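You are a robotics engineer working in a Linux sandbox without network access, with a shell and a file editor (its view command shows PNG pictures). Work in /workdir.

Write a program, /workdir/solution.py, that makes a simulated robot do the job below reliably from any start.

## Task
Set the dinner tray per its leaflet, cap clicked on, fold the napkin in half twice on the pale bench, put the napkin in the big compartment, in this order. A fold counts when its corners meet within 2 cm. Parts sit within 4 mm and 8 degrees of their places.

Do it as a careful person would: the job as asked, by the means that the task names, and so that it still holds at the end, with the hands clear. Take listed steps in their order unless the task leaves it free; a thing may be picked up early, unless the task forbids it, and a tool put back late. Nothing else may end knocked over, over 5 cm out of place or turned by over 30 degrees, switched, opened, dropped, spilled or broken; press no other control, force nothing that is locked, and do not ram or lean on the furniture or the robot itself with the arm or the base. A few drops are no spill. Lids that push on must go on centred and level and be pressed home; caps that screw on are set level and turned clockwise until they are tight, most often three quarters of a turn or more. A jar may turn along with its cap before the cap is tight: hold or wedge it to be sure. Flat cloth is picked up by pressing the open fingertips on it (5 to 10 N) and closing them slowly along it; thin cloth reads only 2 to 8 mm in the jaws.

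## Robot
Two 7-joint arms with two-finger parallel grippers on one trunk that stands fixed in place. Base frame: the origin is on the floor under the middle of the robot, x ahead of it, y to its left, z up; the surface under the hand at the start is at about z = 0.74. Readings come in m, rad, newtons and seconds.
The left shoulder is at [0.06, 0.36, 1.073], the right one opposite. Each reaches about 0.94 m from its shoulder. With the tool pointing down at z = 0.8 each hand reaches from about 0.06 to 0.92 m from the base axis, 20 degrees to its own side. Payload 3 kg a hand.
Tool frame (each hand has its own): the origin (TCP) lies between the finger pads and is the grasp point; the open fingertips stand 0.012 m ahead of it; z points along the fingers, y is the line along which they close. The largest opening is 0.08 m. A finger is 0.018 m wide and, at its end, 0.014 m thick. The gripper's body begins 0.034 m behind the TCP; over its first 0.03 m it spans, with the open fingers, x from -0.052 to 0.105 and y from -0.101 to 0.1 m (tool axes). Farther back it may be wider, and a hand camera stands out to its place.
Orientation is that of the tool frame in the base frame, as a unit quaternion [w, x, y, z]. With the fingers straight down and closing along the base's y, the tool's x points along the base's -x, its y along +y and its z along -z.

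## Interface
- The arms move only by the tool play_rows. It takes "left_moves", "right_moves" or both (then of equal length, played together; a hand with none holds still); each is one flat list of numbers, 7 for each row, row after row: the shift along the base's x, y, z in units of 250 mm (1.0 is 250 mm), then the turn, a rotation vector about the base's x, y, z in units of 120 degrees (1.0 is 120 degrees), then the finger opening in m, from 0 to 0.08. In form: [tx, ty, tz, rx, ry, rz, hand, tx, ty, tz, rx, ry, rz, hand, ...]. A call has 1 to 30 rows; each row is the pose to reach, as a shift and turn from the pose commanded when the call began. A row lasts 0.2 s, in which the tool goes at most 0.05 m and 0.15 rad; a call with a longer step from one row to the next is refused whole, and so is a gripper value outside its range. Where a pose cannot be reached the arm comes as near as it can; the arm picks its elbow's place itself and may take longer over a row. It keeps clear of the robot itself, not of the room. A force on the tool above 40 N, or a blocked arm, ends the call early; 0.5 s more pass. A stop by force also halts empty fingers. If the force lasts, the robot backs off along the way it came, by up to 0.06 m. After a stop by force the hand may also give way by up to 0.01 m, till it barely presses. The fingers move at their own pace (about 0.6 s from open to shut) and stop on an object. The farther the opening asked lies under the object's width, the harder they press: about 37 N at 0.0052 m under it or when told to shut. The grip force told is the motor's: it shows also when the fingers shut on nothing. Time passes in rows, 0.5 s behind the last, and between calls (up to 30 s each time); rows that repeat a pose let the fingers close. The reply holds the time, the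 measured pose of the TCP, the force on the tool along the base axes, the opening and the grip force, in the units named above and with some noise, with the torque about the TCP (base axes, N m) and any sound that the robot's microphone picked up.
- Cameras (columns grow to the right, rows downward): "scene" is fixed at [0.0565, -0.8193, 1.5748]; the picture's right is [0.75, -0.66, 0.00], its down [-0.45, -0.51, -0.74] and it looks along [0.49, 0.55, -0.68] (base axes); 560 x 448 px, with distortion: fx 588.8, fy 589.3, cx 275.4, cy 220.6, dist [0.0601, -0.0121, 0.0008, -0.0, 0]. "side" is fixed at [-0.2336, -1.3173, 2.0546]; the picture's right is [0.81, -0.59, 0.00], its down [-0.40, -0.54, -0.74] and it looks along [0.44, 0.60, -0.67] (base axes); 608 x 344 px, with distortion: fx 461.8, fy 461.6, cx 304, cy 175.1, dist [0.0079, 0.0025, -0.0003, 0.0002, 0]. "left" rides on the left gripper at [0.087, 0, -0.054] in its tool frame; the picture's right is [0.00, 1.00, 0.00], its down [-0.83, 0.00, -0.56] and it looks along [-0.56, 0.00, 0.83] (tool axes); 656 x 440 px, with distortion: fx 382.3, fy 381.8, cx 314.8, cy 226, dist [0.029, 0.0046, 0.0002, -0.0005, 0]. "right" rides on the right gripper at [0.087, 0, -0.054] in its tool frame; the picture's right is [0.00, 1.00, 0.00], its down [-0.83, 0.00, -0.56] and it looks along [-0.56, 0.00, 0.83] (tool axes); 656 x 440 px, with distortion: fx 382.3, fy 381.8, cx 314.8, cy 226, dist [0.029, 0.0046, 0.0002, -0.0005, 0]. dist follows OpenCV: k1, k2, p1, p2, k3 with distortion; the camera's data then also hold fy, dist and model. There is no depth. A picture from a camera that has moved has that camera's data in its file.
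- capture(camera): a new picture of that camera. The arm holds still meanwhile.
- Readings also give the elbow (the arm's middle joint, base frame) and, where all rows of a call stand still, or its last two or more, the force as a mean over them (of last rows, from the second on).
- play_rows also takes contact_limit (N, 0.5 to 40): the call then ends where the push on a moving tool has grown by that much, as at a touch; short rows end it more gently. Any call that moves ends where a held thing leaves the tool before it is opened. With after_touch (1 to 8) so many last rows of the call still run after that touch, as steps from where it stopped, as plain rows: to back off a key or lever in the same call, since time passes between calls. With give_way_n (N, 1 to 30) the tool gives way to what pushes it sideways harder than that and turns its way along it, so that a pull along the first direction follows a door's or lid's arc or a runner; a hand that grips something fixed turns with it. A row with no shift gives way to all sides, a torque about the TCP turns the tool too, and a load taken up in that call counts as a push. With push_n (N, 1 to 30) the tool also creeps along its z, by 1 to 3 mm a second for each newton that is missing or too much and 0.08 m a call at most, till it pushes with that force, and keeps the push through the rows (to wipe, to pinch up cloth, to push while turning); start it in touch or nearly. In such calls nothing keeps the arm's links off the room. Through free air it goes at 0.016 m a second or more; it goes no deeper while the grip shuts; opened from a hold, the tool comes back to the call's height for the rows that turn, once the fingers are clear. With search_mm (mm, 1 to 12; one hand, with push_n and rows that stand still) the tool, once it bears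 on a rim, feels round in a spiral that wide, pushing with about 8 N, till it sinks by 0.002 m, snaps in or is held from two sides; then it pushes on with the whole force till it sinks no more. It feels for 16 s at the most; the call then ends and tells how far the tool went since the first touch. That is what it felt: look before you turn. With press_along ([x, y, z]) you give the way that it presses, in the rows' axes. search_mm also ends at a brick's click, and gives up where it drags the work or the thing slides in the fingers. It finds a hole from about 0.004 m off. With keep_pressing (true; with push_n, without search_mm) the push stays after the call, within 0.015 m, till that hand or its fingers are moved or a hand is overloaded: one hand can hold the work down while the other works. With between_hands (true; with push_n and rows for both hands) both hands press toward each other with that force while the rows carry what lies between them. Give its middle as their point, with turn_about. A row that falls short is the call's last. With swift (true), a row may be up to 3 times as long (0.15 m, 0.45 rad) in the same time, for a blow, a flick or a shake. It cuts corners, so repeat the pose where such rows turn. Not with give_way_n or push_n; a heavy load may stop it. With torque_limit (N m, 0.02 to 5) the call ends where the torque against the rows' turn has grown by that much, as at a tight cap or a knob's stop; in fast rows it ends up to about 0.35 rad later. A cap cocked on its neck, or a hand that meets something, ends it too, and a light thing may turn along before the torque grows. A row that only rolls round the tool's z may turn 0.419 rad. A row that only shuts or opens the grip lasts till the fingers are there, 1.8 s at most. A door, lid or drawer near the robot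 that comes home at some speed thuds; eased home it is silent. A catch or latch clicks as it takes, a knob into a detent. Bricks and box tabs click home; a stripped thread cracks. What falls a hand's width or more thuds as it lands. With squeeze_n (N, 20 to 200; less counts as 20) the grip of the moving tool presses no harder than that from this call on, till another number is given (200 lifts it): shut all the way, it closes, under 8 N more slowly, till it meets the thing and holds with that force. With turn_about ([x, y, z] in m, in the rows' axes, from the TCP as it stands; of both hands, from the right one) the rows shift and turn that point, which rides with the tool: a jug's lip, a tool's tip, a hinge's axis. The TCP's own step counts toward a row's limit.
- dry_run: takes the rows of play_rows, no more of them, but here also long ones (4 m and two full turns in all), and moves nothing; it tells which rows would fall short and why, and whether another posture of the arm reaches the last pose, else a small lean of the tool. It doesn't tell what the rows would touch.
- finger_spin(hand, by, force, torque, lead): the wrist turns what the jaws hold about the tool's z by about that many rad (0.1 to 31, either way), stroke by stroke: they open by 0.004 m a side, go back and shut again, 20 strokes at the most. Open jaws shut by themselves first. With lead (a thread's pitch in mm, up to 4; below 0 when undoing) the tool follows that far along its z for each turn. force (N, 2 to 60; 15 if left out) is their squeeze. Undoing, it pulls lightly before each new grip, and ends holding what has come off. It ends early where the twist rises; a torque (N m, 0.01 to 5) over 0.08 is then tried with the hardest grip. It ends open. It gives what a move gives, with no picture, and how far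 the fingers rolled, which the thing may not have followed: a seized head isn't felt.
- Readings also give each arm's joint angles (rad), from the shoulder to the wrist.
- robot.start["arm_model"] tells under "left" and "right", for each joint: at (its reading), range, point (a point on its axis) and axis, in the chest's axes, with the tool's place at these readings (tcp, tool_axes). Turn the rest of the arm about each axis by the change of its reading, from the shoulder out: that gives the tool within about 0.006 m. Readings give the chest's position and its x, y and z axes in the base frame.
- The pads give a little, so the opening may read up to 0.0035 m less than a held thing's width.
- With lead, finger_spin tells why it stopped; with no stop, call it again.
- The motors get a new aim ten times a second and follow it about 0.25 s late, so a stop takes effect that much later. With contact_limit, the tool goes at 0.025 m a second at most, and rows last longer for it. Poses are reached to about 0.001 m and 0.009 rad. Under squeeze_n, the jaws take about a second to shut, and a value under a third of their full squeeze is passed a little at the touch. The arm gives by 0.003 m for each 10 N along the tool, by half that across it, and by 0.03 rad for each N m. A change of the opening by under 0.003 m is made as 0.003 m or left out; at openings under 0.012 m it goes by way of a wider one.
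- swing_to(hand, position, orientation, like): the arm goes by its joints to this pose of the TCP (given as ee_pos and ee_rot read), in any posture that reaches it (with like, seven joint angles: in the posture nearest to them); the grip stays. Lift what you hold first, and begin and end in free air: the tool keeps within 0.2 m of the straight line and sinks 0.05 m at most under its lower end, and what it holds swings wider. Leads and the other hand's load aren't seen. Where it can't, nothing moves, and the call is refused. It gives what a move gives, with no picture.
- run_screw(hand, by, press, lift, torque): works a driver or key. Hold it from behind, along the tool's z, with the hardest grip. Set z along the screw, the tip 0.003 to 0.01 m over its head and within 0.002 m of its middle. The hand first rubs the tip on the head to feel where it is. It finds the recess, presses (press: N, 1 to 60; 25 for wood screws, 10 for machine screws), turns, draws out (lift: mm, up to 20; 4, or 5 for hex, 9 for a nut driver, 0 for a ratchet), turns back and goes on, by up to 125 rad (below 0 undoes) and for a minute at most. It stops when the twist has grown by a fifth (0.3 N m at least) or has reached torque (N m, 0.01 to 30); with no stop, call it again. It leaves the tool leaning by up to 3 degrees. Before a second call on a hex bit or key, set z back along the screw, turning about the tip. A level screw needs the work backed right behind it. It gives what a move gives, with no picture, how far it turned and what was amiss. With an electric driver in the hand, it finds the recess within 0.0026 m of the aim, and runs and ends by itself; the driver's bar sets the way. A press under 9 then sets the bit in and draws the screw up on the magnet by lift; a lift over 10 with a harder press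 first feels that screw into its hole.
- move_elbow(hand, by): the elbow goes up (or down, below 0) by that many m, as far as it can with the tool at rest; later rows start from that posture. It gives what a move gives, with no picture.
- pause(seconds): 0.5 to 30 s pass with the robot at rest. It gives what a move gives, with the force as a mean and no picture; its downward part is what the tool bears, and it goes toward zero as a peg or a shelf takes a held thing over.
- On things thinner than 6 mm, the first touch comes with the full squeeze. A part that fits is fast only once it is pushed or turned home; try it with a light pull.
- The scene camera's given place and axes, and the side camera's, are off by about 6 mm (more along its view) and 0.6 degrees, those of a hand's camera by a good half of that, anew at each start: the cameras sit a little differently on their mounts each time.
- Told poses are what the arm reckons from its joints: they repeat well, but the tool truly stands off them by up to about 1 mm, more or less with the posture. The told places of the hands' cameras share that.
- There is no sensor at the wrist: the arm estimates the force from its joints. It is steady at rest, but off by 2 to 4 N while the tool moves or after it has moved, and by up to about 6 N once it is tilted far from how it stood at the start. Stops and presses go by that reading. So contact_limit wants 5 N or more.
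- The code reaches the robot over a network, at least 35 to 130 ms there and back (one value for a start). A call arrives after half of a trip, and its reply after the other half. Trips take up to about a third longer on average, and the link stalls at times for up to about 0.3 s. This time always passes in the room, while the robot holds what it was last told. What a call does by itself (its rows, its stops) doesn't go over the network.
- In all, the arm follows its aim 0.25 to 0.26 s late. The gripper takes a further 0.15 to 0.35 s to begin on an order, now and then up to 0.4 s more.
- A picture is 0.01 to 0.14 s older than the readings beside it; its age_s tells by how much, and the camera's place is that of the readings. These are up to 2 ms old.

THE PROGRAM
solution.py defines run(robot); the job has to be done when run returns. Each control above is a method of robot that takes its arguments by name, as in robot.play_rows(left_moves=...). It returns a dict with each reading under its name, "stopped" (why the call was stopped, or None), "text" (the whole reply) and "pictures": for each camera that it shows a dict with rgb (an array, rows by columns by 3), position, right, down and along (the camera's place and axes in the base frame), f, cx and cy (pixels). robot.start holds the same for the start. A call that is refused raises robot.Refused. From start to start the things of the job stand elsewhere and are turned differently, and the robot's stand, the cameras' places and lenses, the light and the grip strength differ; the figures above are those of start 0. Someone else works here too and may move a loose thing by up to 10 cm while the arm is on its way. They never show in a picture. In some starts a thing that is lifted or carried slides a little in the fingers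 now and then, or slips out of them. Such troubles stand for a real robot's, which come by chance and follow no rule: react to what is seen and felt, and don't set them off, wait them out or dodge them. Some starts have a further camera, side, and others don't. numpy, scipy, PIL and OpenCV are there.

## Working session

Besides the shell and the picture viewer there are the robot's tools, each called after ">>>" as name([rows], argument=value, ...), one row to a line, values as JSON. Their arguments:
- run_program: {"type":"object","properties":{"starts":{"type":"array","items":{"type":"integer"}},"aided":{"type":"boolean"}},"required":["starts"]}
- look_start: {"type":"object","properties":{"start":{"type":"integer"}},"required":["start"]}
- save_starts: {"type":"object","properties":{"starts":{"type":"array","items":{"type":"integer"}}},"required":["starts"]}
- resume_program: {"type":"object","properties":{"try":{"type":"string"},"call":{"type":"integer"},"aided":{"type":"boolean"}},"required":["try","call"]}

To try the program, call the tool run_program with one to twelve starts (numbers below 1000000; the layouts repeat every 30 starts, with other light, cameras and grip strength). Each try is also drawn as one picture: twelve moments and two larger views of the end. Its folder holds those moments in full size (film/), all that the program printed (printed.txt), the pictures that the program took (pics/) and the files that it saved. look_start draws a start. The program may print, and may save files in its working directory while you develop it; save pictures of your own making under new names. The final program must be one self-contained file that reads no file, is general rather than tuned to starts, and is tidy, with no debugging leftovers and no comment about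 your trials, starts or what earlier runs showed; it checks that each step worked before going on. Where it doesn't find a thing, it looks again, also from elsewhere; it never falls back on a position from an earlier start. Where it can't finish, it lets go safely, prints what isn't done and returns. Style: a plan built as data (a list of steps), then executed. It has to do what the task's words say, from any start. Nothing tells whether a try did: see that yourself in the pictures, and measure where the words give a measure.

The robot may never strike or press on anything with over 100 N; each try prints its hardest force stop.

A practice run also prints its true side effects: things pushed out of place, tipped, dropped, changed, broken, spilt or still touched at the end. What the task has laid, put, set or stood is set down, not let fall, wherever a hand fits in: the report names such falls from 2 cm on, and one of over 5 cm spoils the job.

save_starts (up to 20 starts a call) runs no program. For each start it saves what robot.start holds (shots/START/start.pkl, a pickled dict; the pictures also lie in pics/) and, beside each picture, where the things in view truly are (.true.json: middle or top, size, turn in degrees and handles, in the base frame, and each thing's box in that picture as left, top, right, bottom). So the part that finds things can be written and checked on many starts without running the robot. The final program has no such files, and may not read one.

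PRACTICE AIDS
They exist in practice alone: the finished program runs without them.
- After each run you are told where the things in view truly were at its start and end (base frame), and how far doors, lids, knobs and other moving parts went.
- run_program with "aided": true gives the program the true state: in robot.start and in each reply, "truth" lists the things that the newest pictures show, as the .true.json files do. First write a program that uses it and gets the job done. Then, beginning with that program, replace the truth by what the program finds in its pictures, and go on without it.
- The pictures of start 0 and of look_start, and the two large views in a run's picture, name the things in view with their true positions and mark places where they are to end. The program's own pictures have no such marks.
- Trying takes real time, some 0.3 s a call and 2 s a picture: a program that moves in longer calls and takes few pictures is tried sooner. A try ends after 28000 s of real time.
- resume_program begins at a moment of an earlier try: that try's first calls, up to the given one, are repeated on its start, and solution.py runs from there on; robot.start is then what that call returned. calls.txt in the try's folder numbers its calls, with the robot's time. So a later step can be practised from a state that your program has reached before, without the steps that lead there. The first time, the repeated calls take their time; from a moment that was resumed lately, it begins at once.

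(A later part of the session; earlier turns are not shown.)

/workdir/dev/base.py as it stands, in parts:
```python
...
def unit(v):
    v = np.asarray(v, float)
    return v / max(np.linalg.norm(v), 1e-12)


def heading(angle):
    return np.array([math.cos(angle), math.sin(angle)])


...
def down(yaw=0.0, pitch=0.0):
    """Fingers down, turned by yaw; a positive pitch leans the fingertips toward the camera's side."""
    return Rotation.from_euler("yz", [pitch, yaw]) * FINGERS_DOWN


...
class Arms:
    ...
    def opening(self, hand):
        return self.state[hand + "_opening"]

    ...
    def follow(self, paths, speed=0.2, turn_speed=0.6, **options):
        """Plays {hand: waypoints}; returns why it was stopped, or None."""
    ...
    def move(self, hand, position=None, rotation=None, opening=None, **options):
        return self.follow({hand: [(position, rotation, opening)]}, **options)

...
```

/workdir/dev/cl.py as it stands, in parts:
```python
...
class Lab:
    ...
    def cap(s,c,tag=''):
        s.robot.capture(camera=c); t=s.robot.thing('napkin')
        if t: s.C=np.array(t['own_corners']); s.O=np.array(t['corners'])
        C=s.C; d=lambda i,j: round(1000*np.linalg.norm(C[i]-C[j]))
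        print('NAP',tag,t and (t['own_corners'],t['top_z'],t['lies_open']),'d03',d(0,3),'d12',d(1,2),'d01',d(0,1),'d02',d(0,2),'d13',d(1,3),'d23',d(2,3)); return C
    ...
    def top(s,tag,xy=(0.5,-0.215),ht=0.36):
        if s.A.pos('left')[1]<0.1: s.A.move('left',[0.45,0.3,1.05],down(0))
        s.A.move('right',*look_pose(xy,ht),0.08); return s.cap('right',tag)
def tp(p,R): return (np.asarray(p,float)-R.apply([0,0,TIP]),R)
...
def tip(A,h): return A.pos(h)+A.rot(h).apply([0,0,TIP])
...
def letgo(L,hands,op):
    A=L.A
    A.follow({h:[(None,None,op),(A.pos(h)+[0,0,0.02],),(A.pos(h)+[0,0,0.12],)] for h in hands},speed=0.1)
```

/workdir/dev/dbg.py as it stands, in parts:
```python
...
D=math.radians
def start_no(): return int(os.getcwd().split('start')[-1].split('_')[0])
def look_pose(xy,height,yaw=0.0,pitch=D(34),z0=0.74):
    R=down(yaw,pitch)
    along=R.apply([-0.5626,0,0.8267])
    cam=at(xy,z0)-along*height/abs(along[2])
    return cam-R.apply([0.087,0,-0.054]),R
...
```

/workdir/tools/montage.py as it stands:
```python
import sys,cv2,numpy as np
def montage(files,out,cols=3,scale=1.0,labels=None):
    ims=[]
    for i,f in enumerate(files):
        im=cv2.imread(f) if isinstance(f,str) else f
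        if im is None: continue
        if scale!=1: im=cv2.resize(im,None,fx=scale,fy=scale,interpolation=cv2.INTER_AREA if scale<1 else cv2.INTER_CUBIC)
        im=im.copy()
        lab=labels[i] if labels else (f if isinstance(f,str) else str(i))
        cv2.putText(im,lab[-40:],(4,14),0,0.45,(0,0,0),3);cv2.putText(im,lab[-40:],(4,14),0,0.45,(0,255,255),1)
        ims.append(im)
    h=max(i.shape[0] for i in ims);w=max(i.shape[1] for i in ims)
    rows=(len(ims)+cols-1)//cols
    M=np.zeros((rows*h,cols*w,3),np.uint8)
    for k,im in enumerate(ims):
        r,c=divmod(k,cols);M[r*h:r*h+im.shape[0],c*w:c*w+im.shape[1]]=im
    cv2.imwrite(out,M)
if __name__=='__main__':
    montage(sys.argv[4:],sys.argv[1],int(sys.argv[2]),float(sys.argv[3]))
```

```bash
cd /workdir; cat dev/base.py; cat dev/dbg.py; cat dev/cl.py; cat solution.py
```

```text
import math

import cv2
import numpy as np
from scipy import ndimage
from scipy.optimize import least_squares
from scipy.spatial.transform import Rotation

HANDS = ("left", "right")
UP = np.array([0.0, 0.0, 1.0])
TIP = 0.012                 # the fingertips stand this far ahead of the TCP
WIDE = 0.08                 # the largest opening
ROW_TIME = 0.2
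FINGERS_DOWN = Rotation.from_quat([0.0, 1.0, 0.0, 0.0])


class Failed(Exception):
    """A step that could not be done."""


def unit(v):
    v = np.asarray(v, float)
    return v / max(np.linalg.norm(v), 1e-12)


def heading(angle):
    return np.array([math.cos(angle), math.sin(angle)])


def wrap(angle, period=2 * math.pi):
    return (angle + period / 2) % period - period / 2


def at(xy, z):
    return np.array([xy[0], xy[1], z], float)


def down(yaw=0.0, pitch=0.0):
    """Fingers down, turned by yaw; a positive pitch leans the fingertips toward the camera's side."""
    return Rotation.from_euler("yz", [pitch, yaw]) * FINGERS_DOWN


# ---------------------------------------------------------------- arms

class Arms:
    """Moves both hands through waypoints (position, orientation, opening)."""

    def __init__(self, robot):
        self.robot = robot
        self.state = robot.start
        self.grip = {hand: min(WIDE, robot.start[hand + "_opening"]) for hand in HANDS}

    def pos(self, hand):
        return np.array(self.state[hand + "_ee_pos"], float)

    def rot(self, hand):
        w, x, y, z = self.state[hand + "_ee_rot"]
        return Rotation.from_quat([x, y, z, w])

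    def opening(self, hand):
        return self.state[hand + "_opening"]

    def force(self, hand):
        return np.array(self.state[hand + "_contact_force"], float)

    def call(self, name, **arguments):
        reply = getattr(self.robot, name)(**arguments)
        if "left_ee_pos" in reply:
            self.state = reply
        return reply

    def _rows(self, paths, speed, turn_speed):
        """Cuts the legs between waypoints into rows, the same number for both hands."""
        last = {h: (self.pos(h), self.rot(h), self.grip[h]) for h in paths}
        rows = {h: [] for h in paths}
        for leg in zip(*paths.values()):
            goals, count = {}, 1
            for hand, waypoint in zip(paths, leg):
                given = tuple(waypoint) + (None,) * (3 - len(waypoint))
                p, r, g = (old if new is None else new for old, new in zip(last[hand], given))
                goals[hand] = (np.asarray(p, float), r, g)
                count = max(count, math.ceil(np.linalg.norm(p - last[hand][0]) / (speed * ROW_TIME)),
                            math.ceil((r * last[hand][1].inv()).magnitude() / (turn_speed * ROW_TIME)))
            for hand, (p, r, g) in goals.items():
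                p0, r0, _ = last[hand]
                turn = (r * r0.inv()).as_rotvec()
                rows[hand] += [(p0 + (p - p0) * k / count, Rotation.from_rotvec(turn * k / count) * r0, g)
                               for k in range(1, count + 1)]
            last = goals
        return rows

    def _flat(self, hand, rows):
        p0, r0 = self.pos(hand), self.rot(hand)
        flat = []
        for p, r, g in rows:
            flat += [*((p - p0) / 0.25), *((r * r0.inv()).as_rotvec() / math.radians(120)), np.clip(g, 0, WIDE)]
        return [float(v) for v in flat]

    def follow(self, paths, speed=0.2, turn_speed=0.6, **options):
        """Plays {hand: waypoints}; returns why it was stopped, or None."""
        rows = self._rows(paths, speed, turn_speed)
        total = len(next(iter(rows.values())))
        size = math.ceil(total / math.ceil(total / 30))
        for first in range(0, total, size):
            part = {h: r[first:first + size] for h, r in rows.items()}
            reply = self.call("play_rows", **{h + "_moves": self._flat(h, r) for h, r in part.items()}, **options)
            for hand, r in part.items():
                self.grip[hand] = r[-1][2]
            if reply["stopped"]:
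                return reply["stopped"]
            if any(np.linalg.norm(self.pos(h) - r[-1][0]) > 0.015 or (self.rot(h) * r[-1][1].inv()).magnitude() > 0.08
                   for h, r in part.items()) and "push_n" not in options:
                return "fell short"
        return None

    def move(self, hand, position=None, rotation=None, opening=None, **options):
        return self.follow({hand: [(position, rotation, opening)]}, **options)

    def shift(self, hand, by, **options):
        return self.move(hand, self.pos(hand) + by, **options)


# ---------------------------------------------------------------- pictures

class View:
    """A picture with its camera."""

    def __init__(self, picture):
        self.rgb = np.asarray(picture["rgb"])
        self.origin = np.array(picture["position"], float)
        axes = np.array([picture["right"], picture["down"], picture["along"]], float).T
        self.axes = Rotation.from_matrix(axes).as_matrix()
        self.f = np.array([picture["f"], picture.get("fy", picture["f"])], float)
        self.centre = np.array([picture["cx"], picture["cy"]], float)
        self.dist = np.array(picture.get("dist", np.zeros(5)), float)

    def project(self, points):
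        q = (np.asarray(points, float) - self.origin) @ self.axes
        depth = np.maximum(q[..., 2], 1e-3)
        x, y = np.clip(q[..., 0] / depth, -1.6, 1.6), np.clip(q[..., 1] / depth, -1.6, 1.6)
        k1, k2, p1, p2, k3 = self.dist
        r2 = x * x + y * y
        radial = 1 + r2 * (k1 + r2 * (k2 + r2 * k3))
        u = x * radial + 2 * p1 * x * y + p2 * (r2 + 2 * x * x)
        v = y * radial + p1 * (r2 + 2 * y * y) + 2 * p2 * x * y
        return np.stack([u, v], -1) * self.f + self.centre

    def rays(self, pixels):
        matrix = np.array([[self.f[0], 0, self.centre[0]], [0, self.f[1], self.centre[1]], [0, 0, 1]])
        flat = cv2.undistortPoints(np.asarray(pixels, float).reshape(-1, 1, 2), matrix, self.dist).reshape(-1, 2)
        return np.column_stack([flat, np.ones(len(flat))]) @ self.axes.T

    def on_plane(self, pixels, z):
        rays = self.rays(pixels)
        return self.origin + rays * ((z - self.origin[2]) / rays[:, 2])[:, None]
import sys,time,json,os,pickle
sys.path.insert(0,'/workdir/dev'); sys.path.insert(0,'/workdir/tools')
import numpy as np, cv2
from base import *
np.set_printoptions(precision=4,suppress=True,linewidth=200)
class Spy:
    """logs calls"""
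    def __init__(s,robot,verbose=True):
        s._r=robot; s.start=robot.start; s.Refused=robot.Refused; s.n=0; s.truth=robot.start.get('truth'); s.verbose=verbose; s.t0=time.time(); s.last=robot.start
    def __getattr__(s,name):
        f=getattr(s._r,name)
        def g(**k):
            t=time.time()
            try: r=f(**k)
            except s.Refused as e:
                print('  REFUSED',name,e); raise
            s.n+=1
            if r.get('truth'): s.truth=r['truth']
            if 'left_ee_pos' in r: s.last=r
            if s.verbose:
                opts={a:b for a,b in k.items() if not a.endswith('_moves')}
                msg=f"  #{s.n} {name} {opts} rt={time.time()-t:.1f}"
                if 'left_ee_pos' in r and name!='capture':
                    msg+=f" t={r['time']}"
                    for h in HANDS:
                        if h+'_moves' in k or name!='play_rows':
                            msg+=f" | {h[0]}[{len(k.get(h+'_moves',[]))//7}] {r[h+'_ee_pos']} F{r[h+'_contact_force']} o={r[h+'_opening']} g={r[h+'_grasp_force']}"
                    extra=[l for l in r['text'].split('\n') if not l.startswith(('time','left_','right_','chest','left joints','right joints'))]
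                    if extra: msg+=' || '+' / '.join(extra).replace('the force on the tool changed by as much as was asked; the commanded pose now lies on the row\'s line, as far along as the tool got','touch').replace('out of reach, approached as far as the arm can','SHORT')
                elif name=='dry_run': msg+=r['text'].replace('\n',' / ')
                print(msg,flush=True)
            return r
        return g
    def thing(s,name):
        for t in s.truth or []:
            if t['name']==name: return t
def topview(v,x0,x1,y0,y1,z,res=0.001):
    X,Y=np.meshgrid(np.arange(x1,x0,-res),np.arange(y1,y0,-res),indexing='ij')
    uv=v.project(np.stack([X,Y,0*X+z],-1)).astype(np.float32)
    return cv2.remap(v.rgb,uv[...,0],uv[...,1],cv2.INTER_LINEAR)
def load_view(path):
    d=json.load(open(path[:-4]+'.json')); d['rgb']=cv2.imread(path)[...,::-1].copy(); return View(d)
D=math.radians
def start_no(): return int(os.getcwd().split('start')[-1].split('_')[0])
def look_pose(xy,height,yaw=0.0,pitch=D(34),z0=0.74):
    R=down(yaw,pitch)
    along=R.apply([-0.5626,0,0.8267])
    cam=at(xy,z0)-along*height/abs(along[2])
    return cam-R.apply([0.087,0,-0.054]),R
import builtins
def quiet():
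    f=open('log.txt','w')
    def p(*a,**k):
        k.pop('flush',None); _print(*a,file=f,flush=True,**k)
    builtins.print=p
_print=builtins.print
def pinch(A,spots,opening=0.04,push=7):
    """spots: hand->(xy,R)"""
    A.follow({h:[(at(xy,0.82),R,opening),(at(xy,0.762),)] for h,(xy,R) in spots.items()})
    for h,(xy,R) in spots.items():
        A.move(h,at(xy,0.745),speed=0.02,contact_limit=6)
    A.follow({h:[(None,None,0)]*2 for h in spots},push_n=push)
from dbg import *
class Lab:
    def __init__(s,robot):
        quiet(); s.robot=Spy(robot); s.A=Arms(s.robot)
        for h in HANDS:
            if s.A.grip[h]<0.011: s.A.grip[h]=0
    def cap(s,c,tag=''):
        s.robot.capture(camera=c); t=s.robot.thing('napkin')
        if t: s.C=np.array(t['own_corners']); s.O=np.array(t['corners'])
        C=s.C; d=lambda i,j: round(1000*np.linalg.norm(C[i]-C[j]))
        print('NAP',tag,t and (t['own_corners'],t['top_z'],t['lies_open']),'d03',d(0,3),'d12',d(1,2),'d01',d(0,1),'d02',d(0,2),'d13',d(1,3),'d23',d(2,3)); return C
    def go(s,*seq,**k):
        why=s.A.follow({h:[q[h] for q in seq] for h in seq[0]},**k)
        if why: print('WHY',why)
        return why
    def pinch(s,spots,op=0.04,push=7,step=0.004):
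        A=s.A
        A.follow({h:[(at(xy,0.84),R,op),(at(xy,0.772),)] for h,(xy,R) in spots.items()})
        for h,(xy,R) in spots.items(): A.move(h,at(xy,0.745),speed=0.025,contact_limit=6)
        A.follow({h:[(None,None,g) for g in np.r_[op,np.arange(op,0.0119,-step),0,0]] for h in spots},push_n=push)
        print('GRIP',[(A.opening(h),A.state[h+'_grasp_force']) for h in spots])
    def release(s,hands,op=0.04,push=4,step=0.006):
        A=s.A
        for h in hands: A.move(h,at(A.pos(h),0.745),speed=0.025,contact_limit=5)
        A.follow({h:[(None,None,g) for g in np.r_[0,np.arange(0.014,op,step),op,op]] for h in hands},push_n=push)
        A.follow({h:[(A.pos(h)+[0,0,0.02],),(A.pos(h)+[0,0,0.12],)] for h in hands},speed=0.1)
    def top(s,tag,xy=(0.5,-0.215),ht=0.36):
        if s.A.pos('left')[1]<0.1: s.A.move('left',[0.45,0.3,1.05],down(0))
        s.A.move('right',*look_pose(xy,ht),0.08); return s.cap('right',tag)
def tp(p,R): return (np.asarray(p,float)-R.apply([0,0,TIP]),R)
def pair(m,a,w,pl,pr):
    e=at(heading(a),0)*w/2; m=np.array(m,float)
    return {'left':tp(m+e,down(a-D(180),D(pl))),'right':tp(m-e,down(a,D(pr)))}
def tip(A,h): return A.pos(h)+A.rot(h).apply([0,0,TIP])
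def pinch2(L,spots,op,push=7):
    A=L.A
    A.follow({h:[tp(at(xy,0.80),R)+(op,),tp(at(xy,0.762),R)] for h,(xy,R) in spots.items()})
    for h,(xy,R) in spots.items(): A.move(h,*tp(at(xy,0.735),R),speed=0.025,contact_limit=6)
    A.follow({h:[(None,None,op)]*2+[(None,None,0)]*2 for h in spots},push_n=push,press_along=[0,0,-1])
    print('GRIP',[(A.opening(h),A.state[h+'_grasp_force'],tip(A,h).round(4)) for h in spots])
def letgo(L,hands,op):
    A=L.A
    A.follow({h:[(None,None,op),(A.pos(h)+[0,0,0.02],),(A.pos(h)+[0,0,0.12],)] for h in hands},speed=0.1)
import sys; sys.path.insert(0,'/workdir/dev')
from cl import *
def run(robot):
    L=Lab(robot); A=L.A; L.robot.verbose=False
    rng=np.random.default_rng(1)
    L.go(pair([0.5,-0.21,0.85],D(90),0.27,0,0))
    trials=[(op,push,roll) for roll in (0,1,-1) for op,push in [(.04,7),(.04,15),(.055,7),(.055,15),(.03,15),(.03,25)]]+[(.04,7,0),(.04,15,0),(.03,15,0),(.055,7,0)]
    for op,push,roll in trials:
        x=rng.uniform(0.42,0.57)
        Rr=Rotation.from_euler('y',D(roll))
        sp={h:(at((x,y),0),Rr*down(D(yaw))) for h,y,yaw in [('left',-0.08,-90),('right',-0.345,90)]}
        A.follow({h:[tp(at(p,0.765),R)+(op,),tp(at(p,0.75),R)] for h,(p,R) in sp.items()})
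        tilt=lambda h: round(math.degrees(A.rot(h).apply([0,1,0])[2]),2)
        tq=lambda h: A.state[h+'_torque'][1]
        t0={h:(tilt(h),tq(h)) for h in sp}
        A.follow({h:[(None,)]*6 for h in sp},push_n=push)
        t1={h:(tilt(h),tq(h),A.force(h)[2]) for h in sp}
        A.follow({h:[(None,None,0)]*2 for h in sp},push_n=push)
        for h in sp: print('T',h,op,push,roll,'air',t0[h],'press',t1[h],'grip',A.opening(h),A.state[h+'_grasp_force'])
        A.follow({h:[(A.pos(h)+[0,0,0.004+push*0.0003],),(None,None,0.06),(A.pos(h)+[0,0,0.03],)] for h in sp})
    L.top('end')
```

```bash
cd /workdir; ls runs/019_start3; grep -n -i "stop\|force" runs/019_start3/calls.txt | head; sed -n 1,6p runs/019_start3/calls.txt | cut -c1-200; grep -v "^T " runs/019_start3/log.txt | cut -c1-300; cat runs/019_start3/printed.txt | tail -20 | cut -c1-300; cat runs/018_start3/solution.py
```

```text
calls.txt
film
film.png
log.txt
pics
printed.txt
solution.py
1 2.2 s play_rows
2 2.3 s capture
3 4.5 s play_rows
4 6.7 s play_rows
5 8.0 s play_rows
6 9.5 s play_rows
NAP end ([[0.425, -0.036, 0.741], [0.367, -0.343, 0.741], [0.599, -0.4, 0.753], [0.648, -0.096, 0.741]], 0.765, 0.74) d03 231 d12 239 d01 312 d02 404 d13 374 d23 308
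import sys; sys.path.insert(0,'/workdir/dev')
from cl import *
def run(robot):
    L=Lab(robot); A=L.A; s=start_no(); v={0:0,1:1,3:2,4:3}[s]
    A.move('left',[0.55,0.5,1.05],down(D(-45)))
    C=L.cap('left','heap')
    c1=C[1,:2]+0.014
    A.move('right',[0.5,0.0,1.0],down(D(45)),0.04)
    pinch2(L,{'right':(c1,down(D(45)))},0.04)
    end=c1+(0.045,-0.145)
    A.follow({'right':[(A.pos('right')+[0,0,0.02],),(at(end,0.775),),(at(end,0.759),)]},speed=0.12)
    letgo(L,['right'],0.045)
    A.move('right',[0.5,-0.15,0.95],down(D(90)))
    A.move('left',*look_pose([0.66,0.22],0.36,D(-70),D(25)),0.08)
    C=L.cap('left','drawn')
    u=unit(C[0,:2]-C[1,:2]); n=np.array([u[1],-u[0]]); a0=math.atan2(u[1],u[0])
    PL,PR=0,30
    pinch2(L,{'left':(C[0,:2]-0.014*u+0.029*n,down(a0-D(180),D(PL))),'right':(C[1,:2]+0.010*u+0.029*n,down(a0,D(PR)))},0.042)
    L.cap('left','pinched'); L.cap('right')
    mid=(tip(A,'left')+tip(A,'right'))/2; w0=np.linalg.norm(tip(A,'left')-tip(A,'right')); print('w0',w0)
    P=lambda x,y,z,a=D(90),w=0.291: pair([x,y,z],a,w,PL,PR)
    L.go(P(*mid[:2],0.79,a0,w0),P(*mid[:2],0.91,a0),P(0.56,0.12,1.07,(a0+D(90))/2),P(0.45,-0.05,1.07),P(0.36,-0.21,1.06),speed=0.15)
    L.cap('scene','hang')
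    L.go(P(0.365,-0.21,1.025),P(0.555,-0.21,0.85),speed=0.1)
    L.go(P(0.53,-0.21,0.87),P(0.47,-0.21,0.81),speed=0.1)
    L.cap('left'); C=L.cap('right','before')
    u=unit(C[3,:2]-C[2,:2]); n=np.array([u[1],-u[0]]); a=math.atan2(u[1],u[0]); m=(C[3,:2]+C[2,:2])/2+0.039*n-0.002*u
    L.go(P(*m,0.751,a),speed=0.08)
    L.cap('left'); L.cap('right','down'); print('tips',tip(A,'left'),tip(A,'right'))
    letgo(L,HANDS,0.05)
    C=L.top('fold1',(0.47,-0.21)); O=L.O
    near=(C[0,:2]+C[3,:2])/2; far=O[np.argmax(O[:,0]+O[:,1]),:2]
    e=unit(far-near); n=np.array([e[1],-e[0]]); a=math.atan2(e[1],e[0]); op=[0.05,0.06,0.05,0.06][v]; ic=op/2+0.012
    flip=v>=2
    pn=near+0.018*e+ic*n; pf=far-0.016*e+ic*n; w=np.linalg.norm(pf-pn); m=(pn+pf)/2; print('w2',w)
    if flip: a+=D(180)
    Q=lambda x,y,z,a=D(90),w=w: pair([x,y,z],a,w,-15,-15)
    L.go(Q(0.5,-0.1,0.95,D(90),0.4),Q(m[0],m[1],0.87,(a+D(90))/2,0.3),Q(m[0],m[1],0.82,a,0.18))
    sp={'left':(pf if not flip else pn,down(a-D(180),D(-15))),'right':(pn if not flip else pf,down(a,D(-15)))}
    pinch2(L,sp,op,10)
    L.cap('left','pinched2'); L.cap('right')
    X=(lambda x: x) if not flip else (lambda x: 0.96-x)
    L.go(Q(*m,0.78,a),Q(m[0],m[1]-0.06,0.92,a),Q(m[0],m[1]-0.08,1.06,a),Q(0.48,-0.2,1.06,(a+D(90))/2),Q(X(0.38),-0.22,1.06),speed=0.12)
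    L.cap('scene','hang2')
    L.go(Q(X(0.385),-0.22,1.02),Q(X(0.575),-0.22,0.845),speed=0.1)
    L.go(Q(X(0.55),-0.22,0.865),Q(X(0.50),-0.22,0.81),speed=0.1)
    L.cap('left'); C=L.cap('right','before2')
    t=(C[1,:2]+C[2,:2])/2
    sg=-1 if flip else 1
    L.go(Q(t[0]+sg*(ic+0.012),t[1]+sg*(0.018+w/2),0.753),speed=0.08)
    L.cap('left'); L.cap('right','down2'); print('tips',tip(A,'left'),tip(A,'right'))
    letgo(L,HANDS,op+0.01)
    L.top('fold2',(0.48,-0.22),0.3)
```

```bash
cd /workdir; cat runs/014_start1/solution.py; cat runs/007_start3/solution.py | tail -30; cat tools/nap.sh tools/pics.sh; grep -v "^  #" runs/007_start3/log.txt | cut -c1-250
```

```text
import sys; sys.path.insert(0,'/workdir/dev')
from cl import *
def run(robot):
    L=Lab(robot); A=L.A; s=start_no(); v=s%4
    A.move('left',[0.55,0.5,1.05],down(D(-45)))
    C=L.cap('left','heap')
    c1=C[1,:2]+0.014
    A.move('right',[0.5,0.0,1.0],down(D(45)),0.04)
    L.pinch({'right':(c1,down(D(45)))})
    end=c1+[(0.02,-0.16),(0.05,-0.15),(0.03,-0.13),(0.06,-0.18)][v]
    A.follow({'right':[(A.pos('right')+[0,0,0.02],),(at(end,0.775),),(at(end,0.765),)]},speed=0.12)
    L.release(['right'])
    A.move('right',[0.5,-0.15,0.95])
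    A.move('left',*look_pose([0.66,0.22],0.36,D(-45),D(25)),0.08)
    C=L.cap('left','drawn')
    ins=0.014
    def spot(i,j,sg):
        u=unit(C[j,:2]-C[i,:2]); n=sg*np.array([-u[1],u[0]])
        return C[i,:2]+ins*(u+n),down(math.atan2(*(u+n)[::-1]))
    L.pinch({'left':spot(0,1,1),'right':spot(1,0,-1)})
    L.cap('left','pinched'); L.cap('right')
    mid=(A.pos('left')+A.pos('right'))/2
    d=A.pos('left')-A.pos('right'); a0=math.atan2(d[1],d[0]); w0=np.linalg.norm(d); print('w0',w0)
    def pose(x,y,z,a=D(90),w=0.278):
        e=at(heading(a),0)*w/2; m=np.array([x,y,z])
        return {'left':(m+e,down(a-D(135))),'right':(m-e,down(a-D(45)))}
    L.go(pose(*mid[:2],0.80,a0,w0),pose(*mid[:2],0.92,a0),pose(0.56,0.12,1.08,(a0+D(90))/2),pose(0.45,-0.05,1.08),pose(0.38,-0.21,1.08),speed=0.15)
    L.cap('scene','hang')
    L.go(pose(0.39,-0.21,1.04),pose(0.60,-0.21,0.85),speed=0.1)
    L.go(pose(0.56,-0.21,0.88),pose(0.48,-0.21,0.82),speed=0.1)
    L.cap('left'); C=L.cap('right','before')
    L.go({'left':(at(C[3,:2]+[0.018,-0.02],0.768),),'right':(at(C[2,:2]+[0.018,0.02],0.768),)},speed=0.08)
    L.release(HANDS)
    L.top('fold1')
    A.move('right',at(c1,0.9))
    pinch(A,{'right':(c1,down(D(45)))},0.04)
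    cap('right')
    A.follow({'right':[(A.pos('right')+[0,0,0.04],),([0.63,0.02,0.80],)]},speed=0.12)
    p,R=look_pose([0.66,0.27],0.33,D(-45),D(15))
    A.move('left',p,R,0.08)
    C=cap('left')
    u=unit(C[1,:2]-C[0,:2]); n=np.array([-u[1],u[0]])
    spot=C[0,:2]+ins*(u+n); yaw=math.atan2(*(u+n)[::-1])
    A.move('left',at(spot,0.9),down(yaw),0.04)
    pinch(A,{'left':(spot,down(yaw))})
    cap('left')
    A.shift('left',[0,0,0.05])
    cap('left')
    mid=(A.pos('left')+A.pos('right'))/2
    d=A.pos('left')-A.pos('right'); a0=math.atan2(d[1],d[0])
    def pose(m,a,w=0.30-2*ins+0.003):
        e=at(heading(a),0)*w/2
        return {'left':(m+e,down(a-D(135))),'right':(m-e,down(a-D(45)))}
    seq=[pose(at(mid,0.92),a0),pose(np.array([0.58,0.1,1.06]),(a0+D(90))/2),pose(np.array([0.55,-0.05,1.07]),D(90)),pose(np.array([0.66,-0.21,1.06]),D(90))]
    A.follow({h:[q[h] for q in seq] for h in HANDS},speed=0.15)
    cap('side');cap('scene')
    seq=[pose(np.array([0.65,-0.21,1.03]),D(90)),pose(np.array([0.38,-0.21,0.76]),D(90))]
    A.follow({h:[q[h] for q in seq] for h in HANDS},speed=0.12)
    cap('side')
    A.follow({h:[(None,None,0.04),(A.pos(h)+[0,0,0.03],),(A.pos(h)+[0.05,0,0.2],)] for h in HANDS})
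    A.move('left',[0.45,0.3,1.05],down(0))
    p,R=look_pose([0.52,-0.2],0.45)
    A.move('right',p,R,0.08)
    cap('right')
#!/bin/bash
for d in "$@"; do echo == $d; grep -E "NAP|GRIP|WHY|^w|tips|^T |force on the tool above|40 N" runs/$d/log.txt | grep -v "NAP  " | grep -v "^  #.*stops so far" | sed 's/array//g; s/np.float64//g; s/0\.\([0-9]\)/.\1/g; s/, /,/g' | cut -c1-200; done
#!/bin/bash
# pics.sh out cols scale filter dirs...
o=$1;c=$2;s=$3;f=$4;shift 4
python3 /workdir/tools/montage.py /workdir/view/$o.png $c $s $(for d in "$@"; do ls /workdir/runs/$d/pics/*.png | grep -v /000_ | grep -E "$f"; done)
napkin ([[0.613, 0.327, 0.741], [0.594, 0.187, 0.741], [0.751, 0.199, 0.741], [0.734, 0.344, 0.741]], 0.804, 0.25)
napkin ([[0.612, 0.33, 0.741], [0.597, 0.183, 0.744], [0.752, 0.199, 0.741], [0.734, 0.344, 0.741]], 0.804, 0.26)
napkin ([[0.537, 0.271, 0.741], [0.614, 0.005, 0.781], [0.775, 0.199, 0.741], [0.755, 0.319, 0.741]], 0.808, 0.51)
napkin ([[0.54, 0.281, 0.742], [0.614, 0.005, 0.781], [0.775, 0.199, 0.741], [0.755, 0.319, 0.741]], 0.808, 0.48)
napkin ([[0.537, 0.283, 0.78], [0.614, 0.005, 0.781], [0.775, 0.199, 0.741], [0.755, 0.319, 0.741]], 0.807, 0.49)
napkin ([[0.644, -0.051, 1.028], [0.647, -0.361, 1.041], [0.699, -0.381, 0.805], [0.691, -0.075, 0.778]], 1.07, 0.19)
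napkin ([[0.644, -0.05, 1.028], [0.647, -0.361, 1.041], [0.682, -0.379, 0.803], [0.686, -0.074, 0.777]], 1.069, 0.17)
napkin ([[0.371, -0.062, 0.74], [0.365, -0.363, 0.743], [0.647, -0.375, 0.741], [0.65, -0.054, 0.741]], 0.77, 0.89)
napkin ([[0.346, -0.06, 0.741], [0.352, -0.366, 0.741], [0.647, -0.375, 0.741], [0.65, -0.054, 0.741]], 0.76, 0.95)
```

```bash
cd /workdir
cat > dev/cw.py <<'E'
from cl import *
class Abort(Exception): pass
def T(A,h): return tip(A,h)
class W(Lab):
    def go(s,*seq,**k):
        why=super().go(*seq,**k)
        if why: raise Abort(why)
    def grab(s,spots,op,push=12,need=0.0016,tries=2):
        A=s.A
        A.follow({h:[tp(at(xy,0.80),R)+(op,),tp(at(xy,0.765),R)] for h,(xy,R) in spots.items()})
        todo=dict(spots)
        for k in range(tries):
            A.follow({h:[tp(at(xy,0.747),R)] for h,(xy,R) in todo.items()},speed=0.06)
            A.follow({h:[(None,None,op)]*5 for h in todo},push_n=push,press_along=[0,0,-1])
            why=A.follow({h:[(None,None,0)]*2 for h in todo},push_n=push,press_along=[0,0,-1])
            print('GRIP',why,[(h,A.opening(h),A.state[h+'_grasp_force'],tip(A,h).round(4)) for h in todo])
            A.follow({h:[tp(at(xy,0.748),R)] for h,(xy,R) in todo.items()},speed=0.06)
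            todo={h:v for h,v in todo.items() if not need<=A.opening(h)<0.012}
            if not todo: return
            A.follow({h:[(None,None,op),tp(at(xy,0.765),R)] for h,(xy,R) in todo.items()})
        raise Abort('pinch')
    def unpinch(s,hands,op,push=5):
        A=s.A
        A.follow({h:[(None,)]*4 for h in hands},push_n=push,press_along=[0,0,-1])
        A.follow({h:[(None,None,g) for g in np.r_[np.arange(0.014,op,0.007),op,op]] for h in hands},push_n=push,press_along=[0,0,-1])
        A.follow({h:[(A.pos(h)+[0,0,0.02],),(A.pos(h)+[0,0,0.12],)] for h in hands},speed=0.1)
    def held(s): print('T held',[(s.A.opening(h),s.A.state[h+'_grasp_force']) for h in HANDS])
def duo(m,a,w,yl,yr,pl=0,pr=0):
    """hands on a line at angle a (right->left); yaws given for a=90deg"""
    e=at(heading(a),0)*w/2; m=np.array(m,float)
    return {'left':tp(m+e,down(a-D(90)+D(yl),D(pl))),'right':tp(m-e,down(a-D(90)+D(yr),D(pr)))}
def spread(L,xend=0.60,rev=True,y=-0.215):
    A=L.A
    A.move('left',[0.55,0.5,1.05],down(D(-45)))
    C=L.cap('left','heap')
    c1=C[1,:2]+0.014
    A.move('right',[0.5,0.0,1.0],down(D(45)),0.04)
    L.grab({'right':(c1,down(D(45)))},0.04)
    end=c1+(0.045,-0.145)
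    A.follow({'right':[(A.pos('right')+[0,0,0.015],),(at(end,0.775),),(at(end,0.76),)]},speed=0.12)
    L.unpinch(['right'],0.04)
    A.move('right',[0.5,-0.15,0.95])
    A.move('left',*look_pose([0.66,0.22],0.36,D(-45),D(25)),0.08)
    C=L.cap('left','drawn')
    def spot(i,j,sg):
        u=unit(C[j,:2]-C[i,:2]); n=sg*np.array([-u[1],u[0]])
        return C[i,:2]+0.014*(u+n),down(math.atan2(*(u+n)[::-1]))
    L.grab({'left':spot(0,1,1),'right':spot(1,0,-1)},0.04)
    mid=(T(A,'left')+T(A,'right'))/2; d=T(A,'left')-T(A,'right'); a0=math.atan2(d[1],d[0]); w0=np.linalg.norm(d); print('w0',w0)
    P=lambda x,y,z,a=D(90),w=0.264: duo([x,y,z],a,w,-45,45)
    L.go(P(*mid[:2],0.79,a0,w0),P(*mid[:2],0.91,a0),P(0.56,0.12,1.07,(a0+D(90))/2),P(0.45,-0.05,1.07),P(0.355,y,1.07),speed=0.15)
    L.held(); L.cap('scene','hangA')
    L.go(P(0.355,y,1.035),P(xend,y,0.80),P(xend,y,0.748),speed=0.1)
    if rev: L.unpinch(HANDS,0.04)
    else: letgo(L,HANDS,0.04)
    return L.top('laid',(0.47,y),0.38)
def fold1(L,C,op=0.04,lip=0.008,side=0.012,w=None,x0=0.375,y=-0.215):
    A=L.A
    near=np.argsort(C[:,0])[:2]; l,r=sorted(near,key=lambda i:-C[i,1]); fl,fr=3-l,3-r
    u=unit(C[l,:2]-C[r,:2]); n=np.array([u[1],-u[0]]); a0=math.atan2(u[1],u[0]); R=down(a0-D(180))
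    sp={'left':(C[l,:2]-side*u+(op/2+lip)*n,R),'right':(C[r,:2]+side*u+(op/2+lip)*n,R)}
    A.follow({h:[tp(at(p,0.92),R)+(op,)] for h,(p,R) in sp.items()})
    L.grab(sp,op)
    L.cap('left','pinched1'); L.cap('right')
    mid=(T(A,'left')+T(A,'right'))/2; w0=np.linalg.norm(T(A,'left')-T(A,'right')); print('w0',w0)
    w=w or 0.318-2*side
    P=lambda x,y,z,a=D(90),w=w: duo([x,y,z],a,w,-90,-90)
    L.go(P(*mid[:2],0.77,a0,w0),P(0.47,y,0.88),P(0.47,y,1.06),P(x0,y,1.06),speed=0.15)
    L.held(); L.cap('scene','hang1')
    L.go(P(x0,y,1.025),P(x0+0.19,y,0.85),speed=0.1)
    L.go(P(x0+0.16,y,0.87),P(x0+0.10,y,0.815),speed=0.1)
    L.cap('left'); C=L.cap('right','before1')
    u=unit(C[fl,:2]-C[fr,:2]); n=np.array([u[1],-u[0]]); a=math.atan2(u[1],u[0]); m=(C[fl,:2]+C[fr,:2])/2+(lip+0.004)*n
    L.go(P(*m,0.752,a),speed=0.08)
    L.cap('left'); L.cap('right','down1'); print('tips',T(A,'left'),T(A,'right'))
    letgo(L,HANDS,op+0.01)
    return L.top('fold1',(0.47,y))
E
cat > solution.py <<'E'
import sys; sys.path.insert(0,'/workdir/dev')
from cw import *
def run(robot):
    L=W(robot); v={0:0,1:1,3:2,4:3}[start_no()]
    try:
        C=spread(L,xend=[0.58,0.62,0.58,0.62][v],rev=v in(1,2))
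        C=fold1(L,C,op=[0.04,0.04,0.032,0.032][v],lip=[0.008,0.003,0.008,0.003][v])
    except Abort as e: print('WHY abort',e)
E
```

```text
(no output)
```

>>> run_program(starts=[0,1,3,4], aided=true)

```text
start 0: the program ran to its end; ended at 76 s after 39 calls; force stops 0; side effects: dn napkin is still touched; picture: runs/020_start0/film.png
truly, at the start (base frame, m): tea cup middle [0.459, 0.168, 0.78], turned -90.0 degrees; dipping dish middle [0.459, 0.086, 0.757], turned -90.0 degrees; vinegar flask middle [0.459, 0.01, 0.779], turned -90.0 degrees; tea cup lid middle [0.537, 0.128, 0.758], turned -90.0 degrees; walnut chopstick middle [0.37, 0.088, 0.759], turned -90.0 degrees; walnut chopstick middle [0.404, 0.088, 0.759], turned -90.0 degrees; flask cap middle [0.537, 0.038, 0.754], turned -90.0 degrees; napkin middle [0.672, 0.264, 0.757], its own corners [[0.613, 0.327, 0.741], [0.594, 0.187, 0.741], [0.751, 0.198, 0.741], [0.734, 0.344, 0.741]], 25% lying open; pale bench top [0.696, -0.25, 0.74], turned -90.0 degrees; big compartment top [0.576, -0.525, 0.745], turned -90.0 degrees; bamboo peg middle [0.597, 0.525, 0.791], turned -90.0 degrees; bamboo peg middle [0.553, 0.525, 0.791], turned -90.0 degrees; bamboo peg middle [0.509, 0.525, 0.791], turned -90.0 degrees; chopstick cup middle [0.686, 0.548, 0.79], turned -90.0 degrees; bamboo peg middle [0.597, 0.57, 0.791], turned -90.0 degrees; bamboo peg middle [0.465, 0.525, 0.791], turned -90.0 degrees
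truly, at the end (base frame, m): tea cup middle [0.459, 0.167, 0.78], turned -90.0 degrees; dipping dish middle [0.459, 0.085, 0.757], turned -90.0 degrees; vinegar flask middle [0.459, 0.009, 0.779], turned -92.0 degrees; tea cup lid middle [0.537, 0.127, 0.758], turned -90.0 degrees; walnut chopstick middle [0.37, 0.087, 0.759], turned -90.0 degrees; walnut chopstick middle [0.404, 0.087, 0.759], turned -90.0 degrees; flask cap middle [0.537, 0.037, 0.754], turned -90.0 degrees; napkin middle [0.539, -0.226, 0.744], its own corners [[0.551, -0.067, 0.741], [0.563, -0.377, 0.748], [0.43, -0.377, 0.74], [0.425, -0.059, 0.741]], 68% lying open; pale bench top [0.696, -0.25, 0.74], turned -90.0 degrees; big compartment top [0.576, -0.525, 0.745], turned -90.0 degrees; grey prep tray middle [0.462, 0.087, 0.748], turned -90.0 degrees; dinner tray middle [0.521, -0.525, 0.748], turned -90.0 degrees; dinner tray leaflet middle [0.873, -0.265, 0.873], turned -94.0 degrees

start 1: the program ran to its end; ended at 77 s after 41 calls; force stops 0; side effects: dn cruet is still touched; dn napkin is still touched; picture: runs/020_start1/film.png
truly, at the start (base frame, m): tea cup middle [0.444, 0.179, 0.78], turned -92.0 degrees; dipping dish middle [0.441, 0.097, 0.757], turned -92.0 degrees; vinegar flask middle [0.439, 0.021, 0.779], turned -92.0 degrees; tea cup lid middle [0.52, 0.137, 0.758], turned -92.0 degrees; walnut chopstick middle [0.352, 0.102, 0.759], turned -92.0 degrees; walnut chopstick middle [0.386, 0.101, 0.759], turned -92.0 degrees; flask cap middle [0.518, 0.047, 0.754], turned -92.0 degrees; napkin middle [0.672, 0.264, 0.757], its own corners [[0.613, 0.327, 0.741], [0.594, 0.187, 0.741], [0.751, 0.198, 0.741], [0.734, 0.344, 0.741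]], 25% lying open; pale bench top [0.696, -0.25, 0.74], turned -90.0 degrees; big compartment top [0.576, -0.525, 0.745], turned -90.0 degrees; grey prep tray middle [0.444, 0.099, 0.748], turned -92.0 degrees; bamboo peg middle [0.553, 0.525, 0.791], turned -90.0 degrees; bamboo peg middle [0.597, 0.525, 0.791], turned -90.0 degrees; bamboo peg middle [0.509, 0.525, 0.791], turned -90.0 degrees; bamboo peg middle [0.465, 0.525, 0.791], turned -90.0 degrees; dinner tray leaflet middle [0.876, -0.372, 0.873], turned -92.0 degrees
truly, at the end (base frame, m): tea cup middle [0.444, 0.179, 0.78], turned -92.0 degrees; dipping dish middle [0.441, 0.097, 0.757], turned -92.0 degrees; vinegar flask middle [0.439, 0.021, 0.779], turned -92.0 degrees; tea cup lid middle [0.52, 0.136, 0.758], turned -92.0 degrees; walnut chopstick middle [0.352, 0.101, 0.759], turned -92.0 degrees; walnut chopstick middle [0.386, 0.1, 0.759], turned -92.0 degrees; flask cap middle [0.518, 0.046, 0.754], turned -92.0 degrees; napkin middle [0.537, -0.229, 0.744], its own corners [[0.594, -0.075, 0.743], [0.577, -0.367, 0.749], [0.427, -0.377, 0.742], [0.411, -0.067, 0.741]], 72% lying open; pale bench top [0.696, -0.25, 0.74], turned -90.0 degrees; big compartment top [0.576, -0.525, 0.745], turned -90.0 degrees; grey prep tray middle [0.444, 0.099, 0.748], turned -92.0 degrees; dinner tray middle [0.521, -0.525, 0.748], turned -90.0 degrees; dinner tray leaflet middle [0.876, -0.372, 0.873], turned -92.0 degrees

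start 3: the program ran to its end; ended at 88 s after 41 calls; force stops 1, the hardest at 40 N; side effects: dn napkin is still touched; picture: runs/020_start3/film.png
truly, at the start (base frame, m): tea cup middle [0.434, 0.193, 0.78], turned -90.0 degrees; dipping dish middle [0.434, 0.111, 0.757], turned -90.0 degrees; vinegar flask middle [0.433, 0.035, 0.779], turned -90.0 degrees; tea cup lid middle [0.512, 0.152, 0.758], turned -90.0 degrees; walnut chopstick middle [0.345, 0.113, 0.759], turned -90.0 degrees; walnut chopstick middle [0.379, 0.113, 0.759], turned -90.0 degrees; flask cap middle [0.511, 0.062, 0.754], turned -90.0 degrees; napkin middle [0.672, 0.265, 0.757], its own corners [[0.613, 0.327, 0.741], [0.594, 0.187, 0.741], [0.751, 0.199, 0.741], [0.734, 0.344, 0.741]], 25% lying open; pale bench top [0.696, -0.25, 0.74], turned -90.0 degrees; big compartment top [0.576, -0.525, 0.745], turned -90.0 degrees; dinner tray leaflet middle [0.826, -0.26, 0.873], turned -95.0 degrees; grey prep tray middle [0.437, 0.113, 0.748], turned -90.0 degrees; bamboo peg middle [0.509, 0.525, 0.791], turned -90.0 degrees; bamboo peg middle [0.553, 0.525, 0.791], turned -90.0 degrees; bamboo peg middle [0.465, 0.525, 0.791], turned -90.0 degrees; bamboo peg middle [0.597, 0.525, 0.791], turned -90.0 degrees
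truly, at the end (base frame, m): tea cup middle [0.434, 0.193, 0.78], turned -90.0 degrees; dipping dish middle [0.434, 0.111, 0.757], turned -90.0 degrees; vinegar flask middle [0.433, 0.035, 0.779], turned -91.0 degrees; tea cup lid middle [0.512, 0.152, 0.758], turned -90.0 degrees; walnut chopstick middle [0.345, 0.113, 0.759], turned -90.0 degrees; walnut chopstick middle [0.379, 0.113, 0.759], turned -90.0 degrees; flask cap middle [0.511, 0.062, 0.754], turned -90.0 degrees; napkin middle [0.526, -0.219, 0.743], its own corners [[0.557, -0.061, 0.741], [0.555, -0.373, 0.745], [0.424, -0.375, 0.741], [0.397, -0.063, 0.741]], 70% lying open; pale bench top [0.696, -0.25, 0.74], turned -90.0 degrees; big compartment top [0.576, -0.525, 0.745], turned -90.0 degrees; dinner tray middle [0.521, -0.525, 0.748], turned -90.0 degrees; grey prep tray middle [0.437, 0.113, 0.748], turned -90.0 degrees; dinner tray leaflet middle [0.826, -0.26, 0.873], turned -95.0 degrees

start 4: the program ran to its end; ended at 82 s after 39 calls; force stops 0; side effects: dn napkin is still touched; picture: runs/020_start4/film.png
truly, at the start (base frame, m): tea cup middle [0.45, 0.169, 0.78], turned -92.0 degrees; dipping dish middle [0.447, 0.087, 0.757], turned -92.0 degrees; vinegar flask middle [0.444, 0.012, 0.779], turned -92.0 degrees; tea cup lid middle [0.526, 0.127, 0.758], turned -92.0 degrees; walnut chopstick middle [0.358, 0.093, 0.759], turned -92.0 degrees; walnut chopstick middle [0.392, 0.091, 0.759], turned -92.0 degrees; flask cap middle [0.523, 0.037, 0.754], turned -92.0 degrees; napkin middle [0.672, 0.264, 0.757], its own corners [[0.613, 0.327, 0.741], [0.594, 0.187, 0.741], [0.751, 0.198, 0.741], [0.734, 0.344, 0.741]], 25% lying open; pale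 bench top [0.696, -0.25, 0.74], turned -90.0 degrees; big compartment top [0.576, -0.525, 0.745], turned -90.0 degrees; grey prep tray middle [0.45, 0.089, 0.748], turned -92.0 degrees; dinner tray leaflet middle [0.847, -0.306, 0.873], turned -97.0 degrees; dinner tray middle [0.521, -0.525, 0.748], turned -90.0 degrees; bamboo peg middle [0.509, 0.525, 0.791], turned -90.0 degrees; bamboo peg middle [0.465, 0.525, 0.791], turned -90.0 degrees; bamboo peg middle [0.553, 0.525, 0.791], turned -90.0 degrees
truly, at the end (base frame, m): tea cup middle [0.45, 0.169, 0.78], turned -92.0 degrees; dipping dish middle [0.447, 0.087, 0.757], turned -92.0 degrees; vinegar flask middle [0.445, 0.011, 0.779], turned -94.0 degrees; tea cup lid middle [0.526, 0.126, 0.758], turned -92.0 degrees; walnut chopstick middle [0.358, 0.092, 0.759], turned -92.0 degrees; walnut chopstick middle [0.392, 0.091, 0.759], turned -92.0 degrees; flask cap middle [0.523, 0.037, 0.754], turned -92.0 degrees; napkin middle [0.545, -0.232, 0.744], its own corners [[0.58, -0.086, 0.742], [0.575, -0.386, 0.754], [0.433, -0.381, 0.741], [0.428, -0.066, 0.741]], 72% lying open; pale bench top [0.696, -0.25, 0.74], turned -90.0 degrees; big compartment top [0.576, -0.525, 0.745], turned -90.0 degrees; grey prep tray middle [0.45, 0.089, 0.748], turned -92.0 degrees; dinner tray middle [0.521, -0.525, 0.748], turned -90.0 degrees; dinner tray leaflet middle [0.847, -0.306, 0.873], turned -97.0 degrees
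```

```bash
cd /workdir; tools/nap.sh 020_start0 020_start1 020_start3 020_start4; for s in 0 1 3 4; do ls runs/020_start$s/pics | tail -1; done; python3 tools/montage.py view/a.png 4 0.6 $(for s in 0 1 3 4; do ls runs/020_start$s/pics/*scene.png | tail -1; done) $(for s in 0 1 3 4; do ls runs/020_start$s/pics/*right.png | tail -1; done)
```

```text
== 020_start0
NAP heap ([[.613,.327,.741],[.594,.187,.741],[.751,.198,.741],[.734,.344,.741]],.804,.25) d03 122 d12 157 d01 141 d02 189 d13 210 d23 147
GRIP None [('right',.0021,37.0,([.6087,.2028,.7418]))]
NAP drawn ([[.559,.325,.741],[.64,.041,.745],[.778,.214,.741],[.755,.342,.741]],.799,.45) d03 197 d12 221 d01 295 d02 246 d13 322 d23 130
GRIP None [('left',.0018,36.1,([.5776,.3148,.7418])),('right',.0021,37.1,([.6484,.0602,.7414]))]
w0 .27052610959937706
T held [(.0018,37.3),(.0018,36.9)]
NAP hangA ([[.324,-.062,1.063],[.345,-.358,1.083],[.348,-.372,.818],[.363,-.066,.816]],1.087,.16) d03 250 d12 265 d01 297 d02 396 d13 396 d23 306
NAP laid ([[.549,-.064,.741],[.584,-.372,.748],[.415,-.377,.741],[.425,-.06,.741]],.772,.71) d03 124 d12 169 d01 310 d02 340 d13 350 d23 317
GRIP None [('left',.0,29.1,([ .4541,-.0716, .7476])),('right',.0021,13.8,([ .4438,-.3659, .7416]))]
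GRIP None [('left',.0,28.9,([ .4536,-.0729, .7483]))]
WHY abort pinch
== 020_start1
NAP heap ([[.613,.327,.741],[.594,.187,.741],[.751,.198,.741],[.734,.344,.741]],.804,.25) d03 122 d12 157 d01 141 d02 189 d13 210 d23 147
GRIP None [('right',.0022,38.7,([.6085,.2037,.7414]))]
NAP drawn ([[.544,.317,.741],[.644,.04,.742],[.771,.206,.741],[.755,.343,.741]],.803,.47) d03 213 d12 209 d01 294 d02 253 d13 323 d23 138
GRIP None [('left',.0029,5.8,([.5631,.3077,.7423])),('right',.0018,38.9,([.6526,.0595,.7416]))]
w0 .26923037985187376
T held [(.0022,4.1),(.0018,39.2)]
NAP hangA ([[.334,-.056,1.055],[.345,-.357,1.081],[.358,-.372,.813],[.347,-.066,.814]],1.083,.18) d03 242 d12 269 d01 302 d02 399 d13 395 d23 306
NAP laid ([[.598,-.07,.741],[.61,-.36,.75],[.408,-.377,.741],[.417,-.057,.741]],.764,.77) d03 181 d12 203 d01 290 d02 361 d13 359 d23 320
GRIP None [('left',.0,27.6,([ .4401,-.0692, .7507])),('right',.0083,24.1,([ .4319,-.365 , .7418]))]
GRIP None [('left',.0,29.8,([ .4408,-.0683, .7509]))]
WHY abort pinch
== 020_start3
NAP heap ([[.613,.327,.741],[.594,.187,.741],[.751,.199,.741],[.734,.344,.741]],.804,.25) d03 122 d12 157 d01 141 d02 188 d13 210 d23 146
GRIP None [('right',.0019,41.3,([.6093,.2031,.7414]))]
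NAP drawn ([[.537,.309,.741],[.653,.035,.748],[.778,.218,.741],[.758,.341,.741]],.798,.5) d03 223 d12 222 d01 298 d02 258 d13 324 d23 125
GRIP None [('left',.0029,5.1,([.5564,.3   ,.742 ])),('right',.0019,4.7,([.6608,.0549,.7418]))]
w0 .2718893580475296
T held [(.0018,41.1),(.0019,41.4)]
NAP hangA ([[.334,-.06,1.055],[.344,-.358,1.082],[.363,-.377,.82],[.321,-.081,.816]],1.087,.17) d03 240 d12 263 d01 299 d02 396 d13 385 d23 299
NAP laid ([[.569,-.065,.742],[.568,-.367,.746],[.415,-.38,.741],[.402,-.065,.741]],.763,.72) d03 167 d12 154 d01 302 d02 351 d13 345 d23 315
GRIP stopped in row 1 (right hand): the force on the tool passed its limit at 40 N (the readings are from after the stop); the commanded pose is now the measured one [('left',.0128,2.7,([ .428 ,-.0769
GRIP None [('left',.0014,41.0,([ .4277,-.0784, .7414])),('right',.002,4.7,([ .4385,-.3676, .7416]))]
WHY abort pinch
== 020_start4
NAP heap ([[.613,.327,.741],[.594,.187,.741],[.751,.198,.741],[.734,.344,.741]],.804,.25) d03 122 d12 157 d01 141 d02 189 d13 210 d23 147
GRIP None [('right',.0023,9.1,([.6094,.2035,.7413]))]
NAP drawn ([[.556,.315,.741],[.646,.041,.759],[.777,.212,.741],[.752,.339,.741]],.801,.46) d03 197 d12 216 d01 289 d02 244 d13 317 d23 129
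GRIP None [('left',.003,5.5,([.5742,.3036,.7424])),('right',.0021,43.4,([.6554,.0616,.7412]))]
w0 .2633844602838794
T held [(.0018,43.1),(.0018,43.2)]
NAP hangA ([[.325,-.067,1.064],[.348,-.355,1.094],[.374,-.366,.813],[.371,-.059,.814]],1.094,.17) d03 254 d12 282 d01 290 d02 393 d13 408 d23 307
NAP laid ([[.585,-.074,.742],[.614,-.374,.757],[.42,-.373,.741],[.435,-.055,.741]],.762,.76) d03 151 d12 195 d01 302 d02 342 d13 366 d23 318
GRIP None [('left',.0,33.7,([ .4541,-.0669, .7459])),('right',.0016,43.5,([ .4416,-.3614, .7416]))]
GRIP None [('left',.0,33.4,([ .4549,-.0666, .7456]))]
WHY abort pinch
035_right.png
038_right.png
039_right.png
036_right.png
```

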